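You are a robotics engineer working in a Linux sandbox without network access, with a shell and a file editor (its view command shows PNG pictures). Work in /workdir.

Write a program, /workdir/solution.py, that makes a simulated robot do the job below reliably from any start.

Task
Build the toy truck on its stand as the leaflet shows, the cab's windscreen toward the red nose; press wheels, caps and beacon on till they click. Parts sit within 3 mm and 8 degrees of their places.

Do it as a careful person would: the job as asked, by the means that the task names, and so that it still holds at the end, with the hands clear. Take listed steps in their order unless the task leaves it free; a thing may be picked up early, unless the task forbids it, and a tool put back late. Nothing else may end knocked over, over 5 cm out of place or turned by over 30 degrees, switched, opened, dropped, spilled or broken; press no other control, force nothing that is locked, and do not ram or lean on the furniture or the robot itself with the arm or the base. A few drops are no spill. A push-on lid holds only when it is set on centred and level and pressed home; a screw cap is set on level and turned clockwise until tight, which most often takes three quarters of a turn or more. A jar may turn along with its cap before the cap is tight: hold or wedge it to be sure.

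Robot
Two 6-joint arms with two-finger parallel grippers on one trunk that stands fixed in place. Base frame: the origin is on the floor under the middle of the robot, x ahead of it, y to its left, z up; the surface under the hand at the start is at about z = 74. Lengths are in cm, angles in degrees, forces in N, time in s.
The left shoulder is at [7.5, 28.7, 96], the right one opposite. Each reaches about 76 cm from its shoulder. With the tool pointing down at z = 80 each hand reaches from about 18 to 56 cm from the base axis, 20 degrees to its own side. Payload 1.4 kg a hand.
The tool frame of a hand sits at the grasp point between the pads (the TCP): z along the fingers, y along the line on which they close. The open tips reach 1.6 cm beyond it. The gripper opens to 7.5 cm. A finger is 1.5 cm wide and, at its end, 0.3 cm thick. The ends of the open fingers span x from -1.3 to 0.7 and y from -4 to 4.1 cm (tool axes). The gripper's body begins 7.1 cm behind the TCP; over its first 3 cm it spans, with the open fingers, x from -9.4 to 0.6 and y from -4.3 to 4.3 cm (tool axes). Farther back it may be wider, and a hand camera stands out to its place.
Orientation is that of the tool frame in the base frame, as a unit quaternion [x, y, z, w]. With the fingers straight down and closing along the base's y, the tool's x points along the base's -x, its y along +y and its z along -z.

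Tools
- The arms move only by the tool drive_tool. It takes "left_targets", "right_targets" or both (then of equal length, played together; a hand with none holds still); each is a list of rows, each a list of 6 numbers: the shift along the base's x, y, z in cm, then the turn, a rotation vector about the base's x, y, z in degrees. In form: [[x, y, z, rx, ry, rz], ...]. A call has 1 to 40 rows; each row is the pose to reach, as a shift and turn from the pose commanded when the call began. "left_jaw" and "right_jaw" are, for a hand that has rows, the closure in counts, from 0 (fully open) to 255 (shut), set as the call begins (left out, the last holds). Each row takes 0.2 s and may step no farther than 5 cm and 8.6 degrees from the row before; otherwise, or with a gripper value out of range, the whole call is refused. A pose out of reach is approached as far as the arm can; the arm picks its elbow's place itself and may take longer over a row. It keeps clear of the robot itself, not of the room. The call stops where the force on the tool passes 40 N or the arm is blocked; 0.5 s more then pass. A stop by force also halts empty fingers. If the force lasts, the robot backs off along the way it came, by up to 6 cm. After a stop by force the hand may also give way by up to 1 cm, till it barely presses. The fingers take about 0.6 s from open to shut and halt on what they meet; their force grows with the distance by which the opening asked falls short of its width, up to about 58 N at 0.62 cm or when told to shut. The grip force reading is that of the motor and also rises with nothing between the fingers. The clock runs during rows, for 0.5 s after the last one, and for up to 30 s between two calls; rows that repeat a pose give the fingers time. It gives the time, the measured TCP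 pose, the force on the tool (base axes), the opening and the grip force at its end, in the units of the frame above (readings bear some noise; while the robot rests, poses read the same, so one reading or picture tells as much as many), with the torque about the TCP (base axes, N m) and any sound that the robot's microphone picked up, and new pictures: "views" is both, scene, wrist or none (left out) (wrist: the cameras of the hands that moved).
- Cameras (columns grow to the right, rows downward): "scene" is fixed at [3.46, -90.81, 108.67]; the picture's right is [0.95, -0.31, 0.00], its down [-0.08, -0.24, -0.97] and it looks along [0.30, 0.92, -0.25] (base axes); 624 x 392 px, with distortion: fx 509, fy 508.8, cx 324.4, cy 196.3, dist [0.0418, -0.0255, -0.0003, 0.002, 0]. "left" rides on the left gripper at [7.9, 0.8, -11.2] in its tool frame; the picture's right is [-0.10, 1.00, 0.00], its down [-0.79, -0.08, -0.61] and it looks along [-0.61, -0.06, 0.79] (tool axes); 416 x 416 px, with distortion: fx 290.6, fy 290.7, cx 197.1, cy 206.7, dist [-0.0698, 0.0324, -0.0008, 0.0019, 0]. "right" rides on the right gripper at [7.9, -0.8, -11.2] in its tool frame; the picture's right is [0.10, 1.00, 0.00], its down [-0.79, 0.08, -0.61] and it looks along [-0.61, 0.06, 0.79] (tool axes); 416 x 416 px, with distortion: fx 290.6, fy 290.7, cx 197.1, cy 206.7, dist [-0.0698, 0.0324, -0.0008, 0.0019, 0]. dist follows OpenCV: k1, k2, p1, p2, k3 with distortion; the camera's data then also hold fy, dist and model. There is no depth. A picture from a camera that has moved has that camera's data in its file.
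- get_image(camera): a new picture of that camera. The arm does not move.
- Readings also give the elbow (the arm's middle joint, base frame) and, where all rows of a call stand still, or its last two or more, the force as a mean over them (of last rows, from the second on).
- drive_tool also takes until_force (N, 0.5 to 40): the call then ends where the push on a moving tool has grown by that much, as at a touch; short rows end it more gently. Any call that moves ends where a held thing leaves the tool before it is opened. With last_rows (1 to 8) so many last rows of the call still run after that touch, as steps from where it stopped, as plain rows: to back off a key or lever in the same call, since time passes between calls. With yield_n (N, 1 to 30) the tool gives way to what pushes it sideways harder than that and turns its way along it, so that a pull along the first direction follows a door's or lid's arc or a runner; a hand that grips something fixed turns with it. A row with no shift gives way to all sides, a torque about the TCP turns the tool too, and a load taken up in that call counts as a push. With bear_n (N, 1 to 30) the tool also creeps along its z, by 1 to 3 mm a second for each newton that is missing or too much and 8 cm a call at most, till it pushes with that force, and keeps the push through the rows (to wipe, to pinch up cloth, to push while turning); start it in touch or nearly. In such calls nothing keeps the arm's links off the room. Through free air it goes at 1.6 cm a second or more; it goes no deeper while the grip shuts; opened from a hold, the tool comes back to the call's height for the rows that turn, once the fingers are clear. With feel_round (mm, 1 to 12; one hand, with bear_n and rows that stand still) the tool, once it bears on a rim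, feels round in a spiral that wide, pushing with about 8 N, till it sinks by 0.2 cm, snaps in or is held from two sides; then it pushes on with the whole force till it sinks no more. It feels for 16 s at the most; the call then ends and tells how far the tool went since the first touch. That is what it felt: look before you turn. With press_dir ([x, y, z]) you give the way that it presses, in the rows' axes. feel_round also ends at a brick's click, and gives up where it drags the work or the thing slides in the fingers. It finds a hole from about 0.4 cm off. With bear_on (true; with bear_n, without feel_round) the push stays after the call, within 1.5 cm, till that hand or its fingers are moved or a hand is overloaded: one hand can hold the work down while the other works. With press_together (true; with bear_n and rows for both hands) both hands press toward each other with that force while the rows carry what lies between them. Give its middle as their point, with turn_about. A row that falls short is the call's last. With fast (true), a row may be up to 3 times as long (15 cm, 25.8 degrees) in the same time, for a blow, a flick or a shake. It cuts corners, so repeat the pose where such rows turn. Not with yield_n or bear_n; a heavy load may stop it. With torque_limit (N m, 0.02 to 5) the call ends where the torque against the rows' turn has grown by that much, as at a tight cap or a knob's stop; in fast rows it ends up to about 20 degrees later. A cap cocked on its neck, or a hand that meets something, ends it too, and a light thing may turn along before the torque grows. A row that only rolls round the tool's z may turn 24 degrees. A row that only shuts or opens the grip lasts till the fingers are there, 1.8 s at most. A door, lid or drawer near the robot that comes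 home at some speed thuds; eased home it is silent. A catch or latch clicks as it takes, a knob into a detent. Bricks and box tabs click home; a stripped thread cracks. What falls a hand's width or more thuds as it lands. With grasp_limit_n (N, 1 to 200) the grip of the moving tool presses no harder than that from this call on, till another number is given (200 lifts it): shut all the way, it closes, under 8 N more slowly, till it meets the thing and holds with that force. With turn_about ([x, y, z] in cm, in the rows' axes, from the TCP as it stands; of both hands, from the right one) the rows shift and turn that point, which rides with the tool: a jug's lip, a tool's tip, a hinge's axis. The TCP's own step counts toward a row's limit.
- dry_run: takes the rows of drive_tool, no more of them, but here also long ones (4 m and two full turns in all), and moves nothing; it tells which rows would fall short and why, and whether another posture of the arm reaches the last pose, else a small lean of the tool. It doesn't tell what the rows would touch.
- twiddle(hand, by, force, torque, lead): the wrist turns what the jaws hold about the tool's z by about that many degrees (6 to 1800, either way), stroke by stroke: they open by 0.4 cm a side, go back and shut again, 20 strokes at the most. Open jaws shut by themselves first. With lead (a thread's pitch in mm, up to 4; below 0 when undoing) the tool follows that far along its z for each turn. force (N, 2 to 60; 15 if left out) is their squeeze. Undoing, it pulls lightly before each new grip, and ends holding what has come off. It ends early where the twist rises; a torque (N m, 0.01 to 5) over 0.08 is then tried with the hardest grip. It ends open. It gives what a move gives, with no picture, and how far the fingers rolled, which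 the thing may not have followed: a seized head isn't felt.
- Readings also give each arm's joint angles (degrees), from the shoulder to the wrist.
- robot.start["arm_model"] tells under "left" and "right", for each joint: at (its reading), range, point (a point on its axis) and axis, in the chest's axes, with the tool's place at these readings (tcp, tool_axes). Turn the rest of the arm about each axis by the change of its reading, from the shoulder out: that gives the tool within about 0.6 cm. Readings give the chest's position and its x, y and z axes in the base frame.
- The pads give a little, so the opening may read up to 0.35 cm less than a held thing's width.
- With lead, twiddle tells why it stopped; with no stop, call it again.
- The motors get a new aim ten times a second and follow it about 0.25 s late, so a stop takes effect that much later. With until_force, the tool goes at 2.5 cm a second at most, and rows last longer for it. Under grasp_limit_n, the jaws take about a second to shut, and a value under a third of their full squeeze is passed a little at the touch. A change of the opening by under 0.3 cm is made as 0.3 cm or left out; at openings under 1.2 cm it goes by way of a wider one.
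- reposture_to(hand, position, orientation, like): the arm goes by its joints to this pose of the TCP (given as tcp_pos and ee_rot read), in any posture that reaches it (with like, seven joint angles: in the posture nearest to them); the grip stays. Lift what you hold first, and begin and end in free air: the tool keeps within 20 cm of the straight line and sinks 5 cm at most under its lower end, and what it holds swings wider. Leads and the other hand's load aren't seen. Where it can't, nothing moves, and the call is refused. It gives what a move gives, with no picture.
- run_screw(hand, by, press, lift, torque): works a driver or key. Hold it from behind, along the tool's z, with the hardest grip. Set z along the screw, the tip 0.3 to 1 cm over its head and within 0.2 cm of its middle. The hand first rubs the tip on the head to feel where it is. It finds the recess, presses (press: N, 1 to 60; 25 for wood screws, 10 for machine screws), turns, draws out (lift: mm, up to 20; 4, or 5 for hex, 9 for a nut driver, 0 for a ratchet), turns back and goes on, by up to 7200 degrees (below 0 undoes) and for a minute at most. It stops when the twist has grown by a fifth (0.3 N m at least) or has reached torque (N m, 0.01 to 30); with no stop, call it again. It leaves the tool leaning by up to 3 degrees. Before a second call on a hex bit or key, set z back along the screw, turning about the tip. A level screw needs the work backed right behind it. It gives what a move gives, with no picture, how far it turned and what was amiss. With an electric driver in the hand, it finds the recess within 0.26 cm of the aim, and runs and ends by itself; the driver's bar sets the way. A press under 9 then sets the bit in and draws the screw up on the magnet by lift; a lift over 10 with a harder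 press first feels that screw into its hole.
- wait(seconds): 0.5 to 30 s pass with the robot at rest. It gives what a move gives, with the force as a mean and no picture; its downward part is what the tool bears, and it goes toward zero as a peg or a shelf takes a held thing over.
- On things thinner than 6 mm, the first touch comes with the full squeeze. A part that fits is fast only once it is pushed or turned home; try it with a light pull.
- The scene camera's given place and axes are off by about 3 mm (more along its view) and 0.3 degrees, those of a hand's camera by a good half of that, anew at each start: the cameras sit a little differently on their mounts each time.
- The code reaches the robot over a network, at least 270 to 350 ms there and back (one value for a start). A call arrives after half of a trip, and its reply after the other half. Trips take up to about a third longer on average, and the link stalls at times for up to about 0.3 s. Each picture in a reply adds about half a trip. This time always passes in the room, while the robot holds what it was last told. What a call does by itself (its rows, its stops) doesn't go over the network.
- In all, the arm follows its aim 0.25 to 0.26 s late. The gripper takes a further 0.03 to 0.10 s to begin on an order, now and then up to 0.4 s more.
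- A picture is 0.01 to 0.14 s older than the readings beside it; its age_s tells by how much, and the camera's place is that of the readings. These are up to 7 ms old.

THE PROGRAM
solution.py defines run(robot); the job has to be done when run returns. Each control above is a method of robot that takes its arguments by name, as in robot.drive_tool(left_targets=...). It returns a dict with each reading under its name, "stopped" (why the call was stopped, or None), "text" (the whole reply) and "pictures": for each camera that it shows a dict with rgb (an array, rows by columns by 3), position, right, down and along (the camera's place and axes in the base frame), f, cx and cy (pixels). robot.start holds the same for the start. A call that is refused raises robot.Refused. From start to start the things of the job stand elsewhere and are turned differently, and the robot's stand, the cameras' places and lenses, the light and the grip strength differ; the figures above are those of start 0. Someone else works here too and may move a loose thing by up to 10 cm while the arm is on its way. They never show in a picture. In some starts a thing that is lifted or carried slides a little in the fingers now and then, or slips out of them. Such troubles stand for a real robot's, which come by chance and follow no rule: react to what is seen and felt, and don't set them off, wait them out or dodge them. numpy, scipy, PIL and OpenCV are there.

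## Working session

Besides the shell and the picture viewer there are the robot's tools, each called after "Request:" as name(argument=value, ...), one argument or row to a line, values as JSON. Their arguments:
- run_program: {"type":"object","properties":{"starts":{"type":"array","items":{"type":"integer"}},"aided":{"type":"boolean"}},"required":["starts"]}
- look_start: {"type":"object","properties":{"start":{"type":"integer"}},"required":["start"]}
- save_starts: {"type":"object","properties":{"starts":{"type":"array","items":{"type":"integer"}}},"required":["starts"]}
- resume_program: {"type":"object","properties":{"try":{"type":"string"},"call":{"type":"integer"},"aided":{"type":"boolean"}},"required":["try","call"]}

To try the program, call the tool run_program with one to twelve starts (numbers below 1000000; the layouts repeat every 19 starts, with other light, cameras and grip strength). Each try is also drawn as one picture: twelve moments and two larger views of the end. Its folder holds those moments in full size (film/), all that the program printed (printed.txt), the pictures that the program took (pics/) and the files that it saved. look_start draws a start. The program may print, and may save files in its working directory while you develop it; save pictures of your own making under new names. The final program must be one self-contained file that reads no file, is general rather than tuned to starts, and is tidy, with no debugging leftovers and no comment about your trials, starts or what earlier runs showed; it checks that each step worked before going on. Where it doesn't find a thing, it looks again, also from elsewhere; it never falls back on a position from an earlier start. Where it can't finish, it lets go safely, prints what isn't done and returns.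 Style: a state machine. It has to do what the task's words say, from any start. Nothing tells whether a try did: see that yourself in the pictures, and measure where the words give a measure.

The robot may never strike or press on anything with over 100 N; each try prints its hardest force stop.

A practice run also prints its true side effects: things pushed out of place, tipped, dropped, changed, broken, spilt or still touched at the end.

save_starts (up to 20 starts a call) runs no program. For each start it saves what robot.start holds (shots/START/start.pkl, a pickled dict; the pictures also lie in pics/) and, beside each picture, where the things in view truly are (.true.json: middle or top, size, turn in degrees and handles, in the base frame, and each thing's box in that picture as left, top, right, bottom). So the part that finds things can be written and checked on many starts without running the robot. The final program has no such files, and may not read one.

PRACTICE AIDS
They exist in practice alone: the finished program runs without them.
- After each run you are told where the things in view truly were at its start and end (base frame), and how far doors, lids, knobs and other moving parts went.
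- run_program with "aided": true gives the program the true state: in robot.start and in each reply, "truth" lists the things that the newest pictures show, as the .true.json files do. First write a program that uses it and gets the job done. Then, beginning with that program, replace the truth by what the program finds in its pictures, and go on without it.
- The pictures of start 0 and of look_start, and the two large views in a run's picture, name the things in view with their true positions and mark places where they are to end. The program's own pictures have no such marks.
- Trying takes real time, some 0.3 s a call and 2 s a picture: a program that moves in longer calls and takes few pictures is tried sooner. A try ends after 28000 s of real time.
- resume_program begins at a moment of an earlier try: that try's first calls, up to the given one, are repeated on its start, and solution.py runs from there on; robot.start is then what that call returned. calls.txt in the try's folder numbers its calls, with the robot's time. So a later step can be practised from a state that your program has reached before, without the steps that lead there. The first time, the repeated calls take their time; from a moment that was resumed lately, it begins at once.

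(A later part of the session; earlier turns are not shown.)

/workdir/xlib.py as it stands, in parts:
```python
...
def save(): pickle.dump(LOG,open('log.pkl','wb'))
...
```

Request:
run_program(
  starts=[200,201,202,203,204,205,206,207,208,209,210,211],
)

```text
start 200: the program ran to its end; ended at 1610 s after 538 calls; force stops 1, the hardest at 40 N; side effects: none; picture: runs/029_start200/film.png
truly, at the start (base frame, cm): drive motor middle [56.1, 21.7, 75.1], turned -100.0 degrees; drive motor middle [31.8, 5.2, 76.7], turned -170.0 degrees; drive motor middle [44.6, 18.9, 76.7], turned -6.0 degrees; drive motor middle [50.2, 9.5, 76.7], turned -85.0 degrees; spacer middle [28.0, -27.9, 76.2], turned 56.0 degrees; spacer middle [22.1, -20.1, 74.6], turned 78.0 degrees; spacer middle [44.5, -32.1, 76.2], turned -23.0 degrees; spacer middle [28.1, -35.7, 76.2], turned 77.0 degrees; truck deck middle [29.0, -8.5, 76.6], turned -91.0 degrees; truck cab middle [49.5, -31.1, 77.3], turned 110.0 degrees; battery pack middle [47.5, -37.5, 75.9], turned 164.0 degrees; bottle cap wheel middle [23.0, 21.5, 75.8], turned -34.0 degrees; bottle cap wheel middle [28.0, 11.0, 75.9], turned -90.0 degrees; bottle cap wheel middle [46.6, 28.5, 74.8], turned 69.0 degrees; bottle cap wheel middle [35.7, 18.1, 75.9], turned 124.0 degrees; post cap middle [55.1, -14.9, 74.6], turned 83.0 degrees
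truly, at the end (base frame, cm): drive motor middle [46.4, -4.3, 78.2], turned -91.0 degrees; drive motor middle [39.7, -4.2, 78.2], turned -90.0 degrees; drive motor middle [46.3, -12.6, 78.2], turned 89.0 degrees; drive motor middle [39.8, -12.6, 78.2], turned 90.0 degrees; truck deck middle [43.1, -8.4, 79.9], turned -90.0 degrees; bottle cap wheel middle [47.9, -2.3, 78.2], turned 89.0 degrees; bottle cap wheel middle [47.8, -14.6, 78.2], turned -91.0 degrees; bottle cap wheel middle [38.3, -14.7, 78.2], turned -90.0 degrees; bottle cap wheel middle [38.2, -2.2, 78.2], turned 90.0 degrees; post cap middle [45.0, 0.0, 80.5], turned -37.0 degrees; post cap middle [41.2, 0.0, 80.5], turned -178.0 degrees; duster middle [54.9, -60.3, 75.7], its own corners [[49.4, -58.2, 74.3], [52.7, -67.1, 74.3], [65.3, -68.0, 74.3], [56.6, -45.2, 74.6]], 46% lying open
Setback: the right hand was held up.

start 201: the program ran to its end; ended at 1750 s after 559 calls; force stops 0; side effects: none; picture: runs/029_start201/film.png
truly, at the start (base frame, cm): drive motor middle [49.5, 43.7, 76.1], turned -82.0 degrees; drive motor middle [53.8, 24.5, 76.7], turned -94.0 degrees; drive motor middle [45.9, 35.0, 76.7], turned -75.0 degrees; drive motor middle [60.2, 24.5, 76.7], turned -85.0 degrees; spacer middle [34.7, -6.0, 76.2], turned -18.0 degrees; spacer middle [38.2, -8.8, 76.2], turned -73.0 degrees; spacer middle [40.5, -19.4, 76.2], turned -84.0 degrees; spacer middle [47.1, -21.7, 76.2], turned -18.0 degrees; truck deck middle [39.0, 6.5, 76.6], turned -91.0 degrees; truck cab middle [57.7, -23.7, 77.3], turned 22.0 degrees; battery pack middle [44.4, -12.6, 75.9], turned -29.0 degrees; bottle cap wheel middle [35.2, 40.4, 75.9], turned 92.0 degrees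; bottle cap wheel middle [32.8, 27.5, 75.7], turned 18.0 degrees; bottle cap wheel middle [52.2, 35.3, 75.9], turned -116.0 degrees; bottle cap wheel middle [47.3, 21.3, 75.9], turned -40.0 degrees; post cap middle [58.1, -11.7, 75.8], turned -141.0 degrees
truly, at the end (base frame, cm): drive motor middle [49.8, 2.4, 78.2], turned 89.0 degrees; drive motor middle [49.7, 10.7, 78.2], turned -90.0 degrees; drive motor middle [56.3, 10.7, 78.2], turned -90.0 degrees; spacer middle [51.2, -1.9, 78.2], turned -14.0 degrees; truck deck middle [53.1, 6.6, 79.9], turned -90.0 degrees; truck cab middle [53.1, 2.0, 82.0], turned -90.0 degrees; battery pack middle [53.1, 10.1, 80.6], turned 90.0 degrees; bottle cap wheel middle [48.3, 0.3, 78.2], turned -94.0 degrees; bottle cap wheel middle [57.8, 12.8, 78.2], turned -90.0 degrees; bottle cap wheel middle [48.2, 12.8, 78.2], turned 90.0 degrees; bottle cap wheel middle [57.8, 0.4, 78.2], turned 90.0 degrees; post cap middle [51.2, -1.9, 80.5], turned -126.0 degrees; post cap middle [51.2, 14.9, 80.5], turned -151.0 degrees; post cap middle [55.0, 14.9, 80.5], turned 48.0 degrees; post cap middle [55.0, -1.9, 80.5], turned 92.0 degrees; beacon middle [53.1, 2.0, 84.2], turned -139.0 degrees
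Setback: the motor may have left its place.

start 202: the program ran to its end; ended at 1635 s after 525 calls; force stops 0; side effects: none; picture: runs/029_start202/film.png
truly, at the start (base frame, cm): drive motor middle [60.3, 25.2, 75.6], turned 100.0 degrees; drive motor middle [31.7, 31.7, 75.6], turned -3.0 degrees; drive motor middle [50.0, 24.1, 76.7], turned -164.0 degrees; drive motor middle [55.8, 13.2, 76.7], turned 40.0 degrees; spacer middle [30.3, 8.2, 76.2], turned 134.0 degrees; spacer middle [54.8, -33.3, 76.2], turned 133.0 degrees; spacer middle [29.4, -42.4, 75.1], turned 133.0 degrees; spacer middle [41.5, -38.3, 75.1], turned 106.0 degrees; truck deck middle [34.0, -3.5, 76.6], turned -91.0 degrees; truck cab middle [50.3, -25.8, 77.3], turned 158.0 degrees; battery pack middle [54.7, -19.0, 75.9], turned 132.0 degrees; bottle cap wheel middle [32.9, 23.2, 75.9], turned -52.0 degrees; bottle cap wheel middle [29.2, 14.7, 75.9], turned -31.0 degrees; bottle cap wheel middle [49.9, 33.3, 74.8], turned 168.0 degrees; bottle cap wheel middle [40.7, 13.1, 75.9], turned -179.0 degrees; post cap middle [41.1, -19.1, 75.8], turned 28.0 degrees
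truly, at the end (base frame, cm): drive motor middle [44.6, 0.6, 78.2], turned -89.0 degrees; drive motor middle [51.2, 0.8, 78.2], turned -89.0 degrees; drive motor middle [44.8, -7.7, 78.2], turned 91.0 degrees; drive motor middle [51.4, -7.5, 78.2], turned 91.0 degrees; spacer middle [46.3, -12.0, 78.2], turned -91.0 degrees; spacer middle [50.1, -11.8, 78.2], turned -53.0 degrees; truck deck middle [48.0, -3.4, 79.9], turned -89.0 degrees; truck cab middle [48.1, -8.1, 82.0], turned -89.0 degrees; battery pack middle [47.9, 0.1, 80.6], turned 91.0 degrees; bottle cap wheel middle [52.9, -9.5, 78.2], turned -89.0 degrees; bottle cap wheel middle [43.4, -9.8, 78.2], turned 91.0 degrees; bottle cap wheel middle [52.6, 2.8, 78.2], turned -89.0 degrees; bottle cap wheel middle [43.0, 2.6, 78.2], turned 91.0 degrees; post cap middle [46.3, -11.9, 80.5], turned -8.0 degrees; post cap middle [49.7, 5.0, 80.5], turned -15.0 degrees; post cap middle [50.1, -11.8, 80.5], turned 79.0 degrees

start 203: the program ran to its end; ended at 1754 s after 564 calls; force stops 0; side effects: none; picture: runs/029_start203/film.png
truly, at the start (base frame, cm): drive motor middle [60.7, 34.1, 75.6], turned -88.0 degrees; drive motor middle [50.9, 22.5, 76.7], turned 158.0 degrees; drive motor middle [62.7, 40.5, 75.1], turned 56.0 degrees; drive motor middle [32.0, 25.7, 76.7], turned -154.0 degrees; spacer middle [32.0, 19.2, 76.2], turned -157.0 degrees; spacer middle [27.8, -10.2, 75.1], turned 139.0 degrees; spacer middle [31.1, -32.0, 75.1], turned -126.0 degrees; spacer middle [43.9, -25.8, 76.2], turned -146.0 degrees; truck deck middle [34.0, 6.5, 76.6], turned -91.0 degrees; truck cab middle [42.6, -13.8, 77.3], turned -98.0 degrees; battery pack middle [53.7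, -10.5, 75.9], turned -105.0 degrees; bottle cap wheel middle [31.3, 40.9, 75.8], turned -76.0 degrees; bottle cap wheel middle [34.3, 33.8, 75.9], turned 77.0 degrees; bottle cap wheel middle [44.0, 37.8, 75.9], turned -60.0 degrees; bottle cap wheel middle [41.5, 29.5, 75.9], turned 8.0 degrees; post cap middle [27.2, -7.4, 74.6], turned -87.0 degrees
truly, at the end (base frame, cm): drive motor middle [44.6, 2.4, 78.2], turned 89.0 degrees; drive motor middle [44.8, 10.8, 78.2], turned -92.0 degrees; drive motor middle [51.2, 2.3, 78.2], turned 89.0 degrees; drive motor middle [51.4, 10.6, 78.2], turned -91.0 degrees; spacer middle [49.7, -1.9, 78.2], turned -26.0 degrees; spacer middle [45.9, -1.9, 78.2], turned 77.0 degrees; truck deck middle [48.0, 6.6, 79.9], turned -91.0 degrees; truck cab middle [47.9, 2.0, 82.0], turned -91.0 degrees; battery pack middle [48.0, 10.2, 80.6], turned -91.0 degrees; bottle cap wheel middle [43.1, 0.4, 78.2], turned 89.0 degrees; bottle cap wheel middle [43.3, 12.9, 78.2], turned -92.0 degrees; bottle cap wheel middle [52.9, 12.6, 78.2], turned -91.0 degrees; bottle cap wheel middle [52.6, 0.2, 78.2], turned 89.0 degrees; post cap middle [49.7, -1.9, 80.5], turned 111.0 degrees; post cap middle [46.3, 15.0, 80.5], turned 102.0 degrees; post cap middle [45.9, -1.8, 80.5], turned -79.0 degrees
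Setback: the fingers missed the motor.

start 204: the program ran to its end; ended at 1507 s after 492 calls; force stops 0; side effects: none; picture: runs/029_start204/film.png
truly, at the start (base frame, cm): drive motor middle [46.0, 26.7, 76.4], turned 94.0 degrees; drive motor middle [47.2, 13.0, 76.7], turned -117.0 degrees; drive motor middle [54.3, 27.7, 76.2], turned 107.0 degrees; drive motor middle [55.8, 15.6, 76.7], turned -78.0 degrees; spacer middle [27.5, -33.6, 75.1], turned 2.0 degrees; spacer middle [53.0, -38.9, 76.2], turned 124.0 degrees; spacer middle [41.1, -44.3, 75.1], turned -42.0 degrees; spacer middle [37.9, -43.2, 75.1], turned 63.0 degrees; truck deck middle [34.0, -8.5, 76.6], turned -91.0 degrees; truck cab middle [40.9, -24.8, 77.3], turned -83.0 degrees; battery pack middle [54.0, -32.0, 75.9], turned -84.0 degrees; bottle cap wheel middle [29.6, 21.1, 75.9], turned 42.0 degrees; bottle cap wheel middle [30.7, 10.0, 75.9], turned 20.0 degrees; bottle cap wheel middle [36.6, 27.4, 75.4], turned 110.0 degrees; bottle cap wheel middle [40.7, 15.5, 75.9], turned -17.0 degrees; post cap middle [33.3, 3.4, 75.8], turned 110.0 degrees
truly, at the end (base frame, cm): drive motor middle [51.3, -12.7, 78.2], turned 90.0 degrees; drive motor middle [51.2, -4.3, 78.2], turned -90.0 degrees; drive motor middle [44.7, -4.4, 78.2], turned -89.0 degrees; drive motor middle [44.8, -12.7, 78.2], turned 91.0 degrees; spacer middle [49.9, -16.9, 78.2], turned 114.0 degrees; spacer middle [46.2, -16.9, 78.2], turned 14.0 degrees; truck deck middle [48.0, -8.5, 79.9], turned -90.0 degrees; truck cab middle [48.0, -13.1, 82.0], turned -90.0 degrees; battery pack middle [48.0, -5.0, 80.6], turned -90.0 degrees; bottle cap wheel middle [43.3, -14.8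, 78.2], turned -89.0 degrees; bottle cap wheel middle [52.8, -14.7, 78.2], turned -90.0 degrees; bottle cap wheel middle [52.7, -2.3, 78.2], turned 90.0 degrees; bottle cap wheel middle [43.1, -2.4, 78.2], turned 91.0 degrees; post cap middle [46.0, -0.1, 80.5], turned 165.0 degrees; post cap middle [46.2, -16.9, 80.5], turned 110.0 degrees; post cap middle [50.0, -16.9, 80.5], turned 111.0 degrees
Setback: no way to take the motor.

start 205: the program ran to its end; ended at 1522 s after 476 calls; force stops 0; side effects: none; picture: runs/029_start205/film.png
truly, at the start (base frame, cm): drive motor middle [41.4, 22.5, 76.7], turned -177.0 degrees; drive motor middle [48.4, 5.9, 76.7], turned 76.0 degrees; drive motor middle [61.1, 25.7, 75.6], turned 154.0 degrees; drive motor middle [55.6, 6.9, 76.7], turned 159.0 degrees; spacer middle [25.8, -12.1, 74.6], turned 91.0 degrees; spacer middle [35.3, -28.7, 76.2], turned -116.0 degrees; spacer middle [41.0, -39.2, 76.2], turned 173.0 degrees; spacer middle [32.7, -48.4, 75.1], turned -128.0 degrees; truck deck middle [34.0, -8.5, 76.6], turned -91.0 degrees; truck cab middle [46.5, -26.5, 77.3], turned -174.0 degrees; battery pack middle [52.7, -29.2, 75.9], turned -159.0 degrees; bottle cap wheel middle [33.4, 29.2, 74.8], turned -118.0 degrees; bottle cap wheel middle [32.7, 19.6, 75.9], turned -124.0 degrees; bottle cap wheel middle [60.9, 18.8, 74.8], turned -114.0 degrees; bottle cap wheel middle [42.8, 17.1, 75.9], turned -76.0 degrees; post cap middle [40.3, -26.0, 75.8], turned -173.0 degrees
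truly, at the end (base frame, cm): drive motor middle [44.7, -12.6, 78.2], turned 90.0 degrees; drive motor middle [51.3, -4.3, 78.2], turned -89.0 degrees; drive motor middle [44.6, -4.3, 78.2], turned -90.0 degrees; drive motor middle [51.3, -12.5, 78.2], turned 91.0 degrees; spacer middle [49.9, 0.0, 78.2], turned 9.0 degrees; spacer middle [46.1, -16.8, 78.2], turned -58.0 degrees; spacer middle [49.9, -16.8, 78.2], turned -143.0 degrees; spacer middle [46.1, -0.1, 78.2], turned 13.0 degrees; truck deck middle [47.9, -8.5, 79.9], turned -90.0 degrees; bottle cap wheel middle [43.1, -2.2, 78.2], turned 90.0 degrees; bottle cap wheel middle [52.7, -2.2, 78.2], turned -89.0 degrees; bottle cap wheel middle [52.8, -14.6, 78.2], turned -89.0 degrees; bottle cap wheel middle [43.2, -14.6, 78.2], turned -90.0 degrees; post cap middle [46.0, 0.0, 80.5], turned 1.0 degrees

start 206: the program ran to its end; ended at 1763 s after 574 calls; force stops 0; side effects: none; picture: runs/029_start206/film.png
truly, at the start (base frame, cm): drive motor middle [49.5, 30.0, 76.7], turned -74.0 degrees; drive motor middle [53.8, 19.5, 76.7], turned -94.0 degrees; drive motor middle [60.1, 29.3, 76.7], turned -1.0 degrees; drive motor middle [60.1, 16.0, 76.7], turned 52.0 degrees; spacer middle [32.8, -5.5, 75.1], turned 106.0 degrees; spacer middle [32.7, -21.2, 75.1], turned -83.0 degrees; spacer middle [43.2, -24.5, 76.2], turned -128.0 degrees; spacer middle [51.3, -35.2, 75.1], turned -174.0 degrees; truck deck middle [39.0, 1.5, 76.6], turned -91.0 degrees; truck cab middle [50.2, -14.3, 77.3], turned -96.0 degrees; battery pack middle [58.8, -20.5, 75.9], turned -130.0 degrees; bottle cap wheel middle [37.9, 38.1, 74.8], turned 41.0 degrees; bottle cap wheel middle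 [40.3, 20.8, 75.9], turned 0.0 degrees; bottle cap wheel middle [53.4, 37.8, 74.8], turned -53.0 degrees; bottle cap wheel middle [47.8, 18.4, 75.9], turned -112.0 degrees; post cap middle [41.1, -19.1, 75.8], turned -48.0 degrees
truly, at the end (base frame, cm): drive motor middle [56.4, 5.7, 78.2], turned -91.0 degrees; drive motor middle [49.7, -2.6, 78.2], turned 90.0 degrees; drive motor middle [49.8, 5.7, 78.2], turned -90.0 degrees; drive motor middle [56.3, -2.6, 78.2], turned 89.0 degrees; spacer middle [54.9, -6.9, 78.2], turned 90.0 degrees; spacer middle [51.1, -6.8, 78.2], turned 149.0 degrees; truck deck middle [53.1, 1.6, 79.9], turned -90.0 degrees; truck cab middle [53.1, -3.0, 82.0], turned -91.0 degrees; battery pack middle [53.2, 5.1, 80.6], turned 90.0 degrees; bottle cap wheel middle [57.9, 7.7, 78.2], turned -91.0 degrees; bottle cap wheel middle [48.3, 7.8, 78.2], turned -90.0 degrees; bottle cap wheel middle [57.8, -4.7, 78.2], turned 89.0 degrees; bottle cap wheel middle [48.2, -4.6, 78.2], turned 90.0 degrees; post cap middle [51.1, -6.8, 80.5], turned 78.0 degrees; post cap middle [54.9, -6.9, 80.5], turned 39.0 degrees; post cap middle [51.2, 10.0, 80.5], turned -175.0 degrees
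Setback: the battery is not to be seen clearly.

start 207: the program ran to its end; ended at 1740 s after 583 calls; force stops 0; side effects: none; picture: runs/029_start207/film.png
truly, at the start (base frame, cm): drive motor middle [49.1, 33.8, 75.6], turned 25.0 degrees; drive motor middle [37.2, 22.8, 76.7], turned -162.0 degrees; drive motor middle [63.0, 27.0, 76.7], turned -178.0 degrees; drive motor middle [60.2, 14.5, 76.7], turned -85.0 degrees; spacer middle [33.6, -24.6, 76.2], turned -109.0 degrees; spacer middle [42.0, -24.9, 76.2], turned -23.0 degrees; spacer middle [40.9, -32.4, 76.2], turned -72.0 degrees; spacer middle [53.3, -31.2, 76.2], turned -179.0 degrees; truck deck middle [39.0, -3.5, 76.6], turned -91.0 degrees; truck cab middle [57.1, -24.6, 77.3], turned -33.0 degrees; battery pack middle [46.2, -23.7, 75.9], turned -92.0 degrees; bottle cap wheel middle [34.7, 28.9, 75.9], turned -107.0 degrees; bottle cap wheel middle [39.1, 13.6, 75.9], turned -37.0 degrees; bottle cap wheel middle [48.4, 26.2, 75.9], turned -118.0 degrees; bottle cap wheel middle [46.8, 11.3, 75.9], turned 35.0 degrees; post cap middle [38.7, -26.2, 75.8], turned -52.0 degrees
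truly, at the end (base frame, cm): drive motor middle [49.7, 0.7, 78.2], turned -90.0 degrees; drive motor middle [49.7, -7.6, 78.2], turned 91.0 degrees; drive motor middle [56.3, -7.6, 78.2], turned 90.0 degrees; drive motor middle [56.3, 0.7, 78.2], turned -90.0 degrees; spacer middle [54.9, -11.8, 78.2], turned -138.0 degrees; spacer middle [51.1, -11.8, 78.2], turned -66.0 degrees; truck deck middle [53.0, -3.4, 79.9], turned -90.0 degrees; truck cab middle [53.0, -8.0, 82.0], turned -90.0 degrees; battery pack middle [53.0, 0.2, 80.6], turned 90.0 degrees; bottle cap wheel middle [48.2, 2.7, 78.2], turned 90.0 degrees; bottle cap wheel middle [57.8, 2.8, 78.2], turned 91.0 degrees; bottle cap wheel middle [48.3, -9.7, 78.2], turned 91.0 degrees; bottle cap wheel middle [57.8, -9.6, 78.2], turned 90.0 degrees; post cap middle [54.9, -11.8, 80.5], turned -91.0 degrees; post cap middle [51.1, -11.9, 80.5], turned -137.0 degrees; post cap middle [51.0, 4.9, 80.5], turned -109.0 degrees

start 208: the program ran to its end; ended at 1468 s after 478 calls; force stops 0; side effects: none; picture: runs/029_start208/film.png
truly, at the start (base frame, cm): drive motor middle [33.7, 29.5, 75.6], turned 28.0 degrees; drive motor middle [43.9, 9.5, 76.7], turned -94.0 degrees; drive motor middle [56.6, 19.0, 75.6], turned -54.0 degrees; drive motor middle [50.2, 9.5, 76.7], turned -85.0 degrees; spacer middle [53.4, -18.4, 76.2], turned -18.0 degrees; spacer middle [22.7, -25.4, 75.1], turned 78.0 degrees; spacer middle [41.4, -31.8, 76.2], turned 21.0 degrees; spacer middle [23.9, -44.8, 75.1], turned -9.0 degrees; truck deck middle [29.0, -8.5, 76.6], turned -91.0 degrees; truck cab middle [39.5, -24.1, 77.3], turned 65.0 degrees; battery pack middle [28.4, -27.0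, 75.9], turned -68.0 degrees; bottle cap wheel middle [27.8, 21.9, 75.9], turned 98.0 degrees; bottle cap wheel middle [38.4, 7.1, 75.9], turned 173.0 degrees; bottle cap wheel middle [49.1, 29.6, 74.8], turned 177.0 degrees; bottle cap wheel middle [37.9, 16.8, 75.9], turned 127.0 degrees; post cap middle [23.7, -28.4, 75.8], turned -37.0 degrees
truly, at the end (base frame, cm): truck deck middle [43.0, -8.4, 79.9], turned -90.0 degrees; bottle cap wheel middle [47.8, -2.3, 78.2], turned 89.0 degrees; bottle cap wheel middle [38.1, -14.6, 78.2], turned 90.0 degrees; bottle cap wheel middle [38.2, -2.2, 78.2], turned -91.0 degrees; duster middle [54.9, -60.3, 75.7], its own corners [[49.4, -58.3, 74.3], [52.6, -67.1, 74.3], [65.3, -68.0, 74.3], [56.5, -45.2, 74.6]], 46% lying open

start 209: the program ran to its end; ended at 1849 s after 580 calls; force stops 0; side effects: none; picture: runs/029_start209/film.png
truly, at the start (base frame, cm): drive motor middle [36.8, 27.0, 76.7], turned -163.0 degrees; drive motor middle [45.0, 12.2, 76.7], turned 100.0 degrees; drive motor middle [55.2, 33.3, 75.6], turned 73.0 degrees; drive motor middle [50.2, 14.5, 76.7], turned -85.0 degrees; spacer middle [23.7, -21.1, 76.2], turned 123.0 degrees; spacer middle [41.7, -39.2, 75.1], turned 164.0 degrees; spacer middle [42.7, -28.6, 76.2], turned -95.0 degrees; truck deck middle [29.0, -3.5, 76.6], turned -91.0 degrees; truck cab middle [48.2, -35.5, 77.3], turned 166.0 degrees; battery pack middle [31.9, -18.9, 75.9], turned 12.0 degrees; bottle cap wheel middle [26.7, 21.5, 75.9], turned -105.0 degrees; bottle cap wheel middle [24.2, 11.0, 75.9], turned 102.0 degrees; bottle cap wheel middle [36.5, 34.7, 74.8], turned -60.0 degrees; bottle cap wheel middle [35.8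, 16.0, 75.9], turned -90.0 degrees; post cap middle [55.7, -9.7, 74.9], turned 34.0 degrees; post cap middle [49.8, -19.4, 75.8], turned 110.0 degrees
truly, at the end (base frame, cm): drive motor middle [39.7, 0.7, 78.2], turned -90.0 degrees; drive motor middle [46.4, -7.6, 78.2], turned 90.0 degrees; drive motor middle [39.8, -7.6, 78.2], turned 90.0 degrees; drive motor middle [46.4, 0.7, 78.2], turned -90.0 degrees; spacer middle [45.0, -11.8, 78.2], turned -113.0 degrees; spacer middle [41.1, -11.8, 78.2], turned -135.0 degrees; truck deck middle [43.0, -3.4, 79.9], turned -90.0 degrees; truck cab middle [43.0, -8.0, 82.0], turned -90.0 degrees; battery pack middle [43.0, 0.2, 80.6], turned 90.0 degrees; bottle cap wheel middle [47.9, -9.6, 78.2], turned -86.0 degrees; bottle cap wheel middle [38.2, 2.8, 78.2], turned 90.0 degrees; bottle cap wheel middle [47.9, 2.8, 78.2], turned -90.0 degrees; bottle cap wheel middle [38.3, -9.6, 78.2], turned 90.0 degrees; post cap middle [44.9, 5.0, 80.5], turned -32.0 degrees; post cap middle [44.9, -11.8, 80.5], turned 153.0 degrees; post cap middle [41.1, -11.8, 80.5], turned -82.0 degrees
Setback: the cap is the wrong way round.
Setback: the cap is the wrong way round.

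start 210: the program ran to its end; ended at 1614 s after 512 calls; force stops 0; side effects: none; picture: runs/029_start210/film.png
truly, at the start (base frame, cm): drive motor middle [60.1, 17.6, 75.6], turned 81.0 degrees; drive motor middle [32.1, 23.6, 75.1], turned 180.0 degrees; drive motor middle [50.2, 22.8, 75.6], turned 157.0 degrees; drive motor middle [46.7, 2.0, 76.7], turned 19.0 degrees; spacer middle [34.4, -29.2, 76.2], turned -18.0 degrees; spacer middle [27.2, -14.7, 74.6], turned -96.0 degrees; spacer middle [36.4, -49.8, 75.1], turned -151.0 degrees; spacer middle [44.4, -49.8, 75.1], turned -138.0 degrees; truck deck middle [34.0, -13.5, 76.6], turned -91.0 degrees; truck cab middle [28.8, -31.9, 77.3], turned 14.0 degrees; battery pack middle [54.8, -30.8, 75.9], turned -90.0 degrees; bottle cap wheel middle [30.5, 15.8, 75.9], turned -144.0 degrees; bottle cap wheel middle [29.2, 8.0, 75.9], turned -18.0 degrees; bottle cap wheel middle [40.0, 18.4, 75.9], turned 14.0 degrees; bottle cap wheel middle [39.3, 7.9, 75.9], turned -15.0 degrees; post cap middle [54.1, -35.5, 75.8], turned 173.0 degrees
truly, at the end (base frame, cm): drive motor middle [51.2, -17.7, 78.2], turned 90.0 degrees; drive motor middle [51.3, -9.4, 78.2], turned -91.0 degrees; drive motor middle [44.7, -17.6, 78.2], turned 90.0 degrees; drive motor middle [44.7, -9.3, 78.2], turned -91.0 degrees; spacer middle [46.1, -5.1, 78.2], turned 179.0 degrees; spacer middle [49.8, -22.0, 78.2], turned -111.0 degrees; spacer middle [46.0, -22.0, 78.2], turned -94.0 degrees; truck deck middle [48.0, -13.6, 79.9], turned -91.0 degrees; truck cab middle [47.9, -18.2, 82.0], turned -91.0 degrees; battery pack middle [48.0, -10.0, 80.6], turned -91.0 degrees; bottle cap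 wheel middle [52.8, -7.4, 78.2], turned -91.0 degrees; bottle cap wheel middle [43.2, -19.7, 78.2], turned 90.0 degrees; bottle cap wheel middle [52.7, -19.8, 78.2], turned 90.0 degrees; bottle cap wheel middle [43.2, -7.3, 78.2], turned -91.0 degrees; post cap middle [46.1, -5.1, 80.5], turned 55.0 degrees; post cap middle [49.8, -22.0, 80.5], turned 136.0 degrees

start 211: the program ran to its end; ended at 1470 s after 494 calls; force stops 0; side effects: none; picture: runs/029_start211/film.png
truly, at the start (base frame, cm): drive motor middle [40.5, 22.4, 76.7], turned -156.0 degrees; drive motor middle [38.9, 9.5, 76.7], turned -94.0 degrees; drive motor middle [49.5, 22.6, 76.4], turned -17.0 degrees; drive motor middle [45.5, 7.1, 76.7], turned 49.0 degrees; spacer middle [24.8, -29.3, 76.2], turned 28.0 degrees; spacer middle [20.4, -34.1, 76.2], turned -113.0 degrees; spacer middle [39.2, -42.3, 76.2], turned -151.0 degrees; truck deck middle [24.0, -8.5, 76.6], turned -91.0 degrees; truck cab middle [32.6, -28.9, 77.3], turned -172.0 degrees; battery pack middle [44.0, -32.0, 75.9], turned -84.0 degrees; bottle cap wheel middle [23.9, 28.3, 74.8], turned -140.0 degrees; bottle cap wheel middle [22.3, 6.4, 75.9], turned -166.0 degrees; bottle cap wheel middle [34.0, 28.9, 74.8], turned -85.0 degrees; bottle cap wheel middle [30.8, 11.0, 75.9], turned -90.0 degrees; post cap middle [39.1, -25.8, 75.8], turned 131.0 degrees; post cap middle [39.3, -38.4, 75.8], turned 145.0 degrees
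truly, at the end (base frame, cm): drive motor middle [34.7, -12.6, 78.2], turned 89.0 degrees; drive motor middle [41.3, -4.3, 78.2], turned -90.0 degrees; drive motor middle [34.7, -4.3, 78.2], turned -90.0 degrees; spacer middle [36.1, -16.8, 78.2], turned 2.0 degrees; spacer middle [40.0, -16.8, 78.2], turned -132.0 degrees; truck deck middle [38.0, -8.5, 79.9], turned -90.0 degrees; truck cab middle [38.0, -13.1, 82.0], turned -90.0 degrees; battery pack middle [37.9, -4.9, 80.6], turned -90.0 degrees; bottle cap wheel middle [33.2, -2.2, 78.2], turned 90.0 degrees; bottle cap wheel middle [42.8, -14.7, 78.2], turned -90.0 degrees; bottle cap wheel middle [33.2, -14.6, 78.2], turned 89.0 degrees; bottle cap wheel middle [42.8, -2.2, 78.2], turned -90.0 degrees; post cap middle [39.9, 0.0, 80.5], turned -169.0 degrees; post cap middle [36.1, -16.8, 80.5], turned 161.0 degrees; post cap middle [39.9, -16.8, 80.5], turned 146.0 degrees; post cap middle [36.1, 0.0, 80.5], turned 125.0 degrees
```

```bash
cd /workdir; ls runs | tail -20; ls runs/029_start200; ls runs/029_start200/film; ls runs/029_start200/pics | tail -8
```

```text
028_start68
028_start69
028_start70
028_start71
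028_start72
028_start73
028_start74
028_start75
029_start200
029_start201
029_start202
029_start203
029_start204
029_start205
029_start206
029_start207
029_start208
029_start209
029_start210
029_start211
calls.txt
film
film.png
pics
printed.txt
solution.py
00_0s.png
01_57s.png
02_97s.png
03_167s.png
04_246s.png
05_385s.png
06_549s.png
07_801s.png
08_936s.png
09_1166s.png
10_1366s.png
11_1610s.png
592_right.json
592_right.png
596_right.json
596_right.png
598_right.json
598_right.png
599_right.json
599_right.png
```

View /workdir/runs/029_start200/film.png

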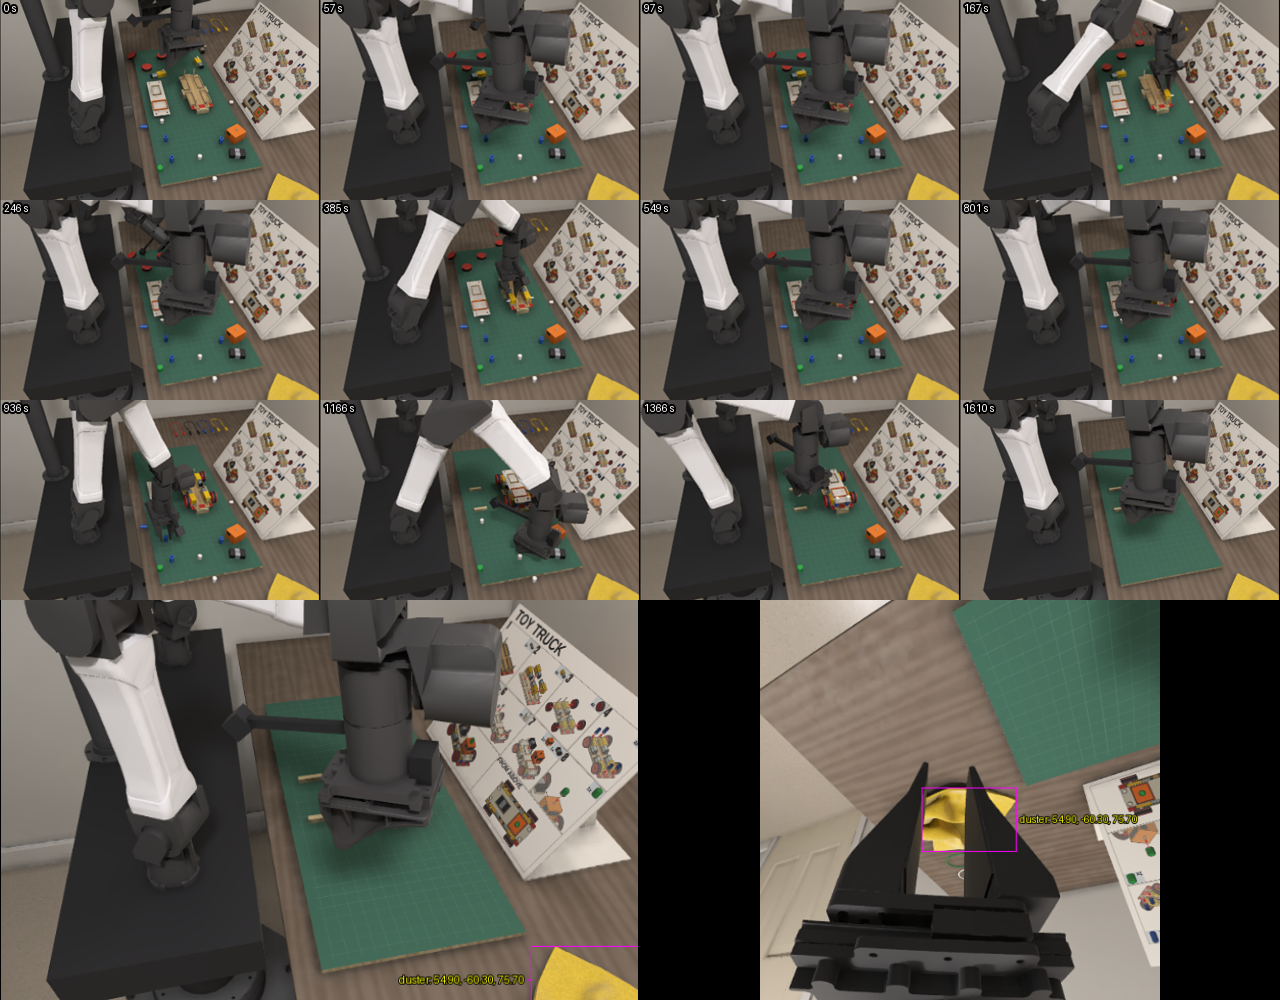

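```bash
cd /workdir; cat runs/029_start200/printed.txt | tail -60; python3 -c "
from PIL import Image
import glob
print(Image.open('runs/029_start200/film.png').size, Image.open('runs/029_start200/film/11_1610s.png').size)"
```

```text
Setback: the right hand was held up.
(1280, 1000) (640, 400)
```

```bash
cd /workdir; for s in 200 201 202 203 204 205 206 207 208 209 210 211; do echo -n "$s: "; ls runs/029_start$s/pics/*.png | tail -6 | xargs -n1 basename | tr '\n' ' '; tail -1 runs/029_start$s/calls.txt | cut -c1-100; done; tail -25 runs/029_start200/calls.txt | cut -c1-200; cat src/l_run.py
```

```text
200: 590_right.png 591_right.png 592_right.png 596_right.png 598_right.png 599_right.png 538 1610.0 s drive_tool
201: 610_right.png 611_right.png 612_right.png 615_right.png 618_left.png 619_left.png 559 1749.6 s drive_tool
202: 578_right.png 579_right.png 580_right.png 583_right.png 584_right.png 585_right.png 525 1635.2 s drive_tool
203: 615_right.png 616_right.png 617_right.png 621_right.png 624_left.png 625_left.png 564 1754.2 s drive_tool
204: 543_right.png 544_right.png 545_right.png 549_right.png 550_right.png 551_right.png 492 1506.9 s drive_tool
205: 526_right.png 527_right.png 528_right.png 532_right.png 533_right.png 534_right.png 476 1521.4 s drive_tool
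206: 626_right.png 627_right.png 628_right.png 632_right.png 633_right.png 634_right.png 574 1763.0 s drive_tool
207: 636_right.png 637_right.png 638_right.png 641_right.png 643_right.png 644_right.png 583 1740.0 s drive_tool
208: 529_right.png 530_right.png 532_right.png 535_right.png 536_right.png 537_right.png 478 1467.6 s drive_tool
209: 635_right.png 636_right.png 637_right.png 640_right.png 641_right.png 642_right.png 580 1848.8 s drive_tool
210: 564_right.png 565_right.png 566_right.png 569_right.png 570_right.png 571_right.png 512 1613.8 s drive_tool
211: 546_right.png 547_right.png 548_right.png 552_right.png 553_right.png 554_right.png 494 1469.4 s drive_tool
514 1538.5 s drive_tool
515 1540.4 s drive_tool
516 1543.2 s drive_tool
517 1548.5 s drive_tool
518 1555.2 s drive_tool
519 1557.3 s drive_tool
520 1559.3 s drive_tool
521 1560.9 s drive_tool
522 1561.2 s get_image
523 1563.7 s drive_tool
524 1569.3 s drive_tool
525 1570.7 s drive_tool
526 1573.3 s drive_tool
527 1575.8 s drive_tool
528 1578.2 s drive_tool
529 1580.7 s drive_tool
530 1582.9 s drive_tool
531 1584.7 s drive_tool
532 1589.7 s drive_tool
533 1594.1 s drive_tool
534 1595.7 s drive_tool
535 1597.9 s drive_tool
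536 1601.9 s drive_tool
537 1605.4 s drive_tool
538 1610.0 s drive_tool


def run(robot):
    job = Job(robot)
    job.run(job.find_chassis)
```

```bash
cd /workdir; mkdir -p v; python3 - <<'E'
from PIL import Image, ImageDraw
import glob
def mont(starts,out):
    im=Image.new('RGB',(416*4,416*((len(starts)+1)//2)))
    for i,s in enumerate(starts):
        fs=sorted(glob.glob(f'runs/029_start{s}/pics/*.png'))[-2:]
        for j,f in enumerate(fs):
            p=Image.open(f).convert('RGB'); d=ImageDraw.Draw(p); d.text((4,4),f'{s} {f.split("/")[-1]}',fill=(255,255,0))
            im.paste(p,((i%2*2+j)*416,(i//2)*416))
    im.save(out)
mont(range(200,206),'v/a.png'); mont(range(206,212),'v/b.png')
E
```

```text
(no output)
```

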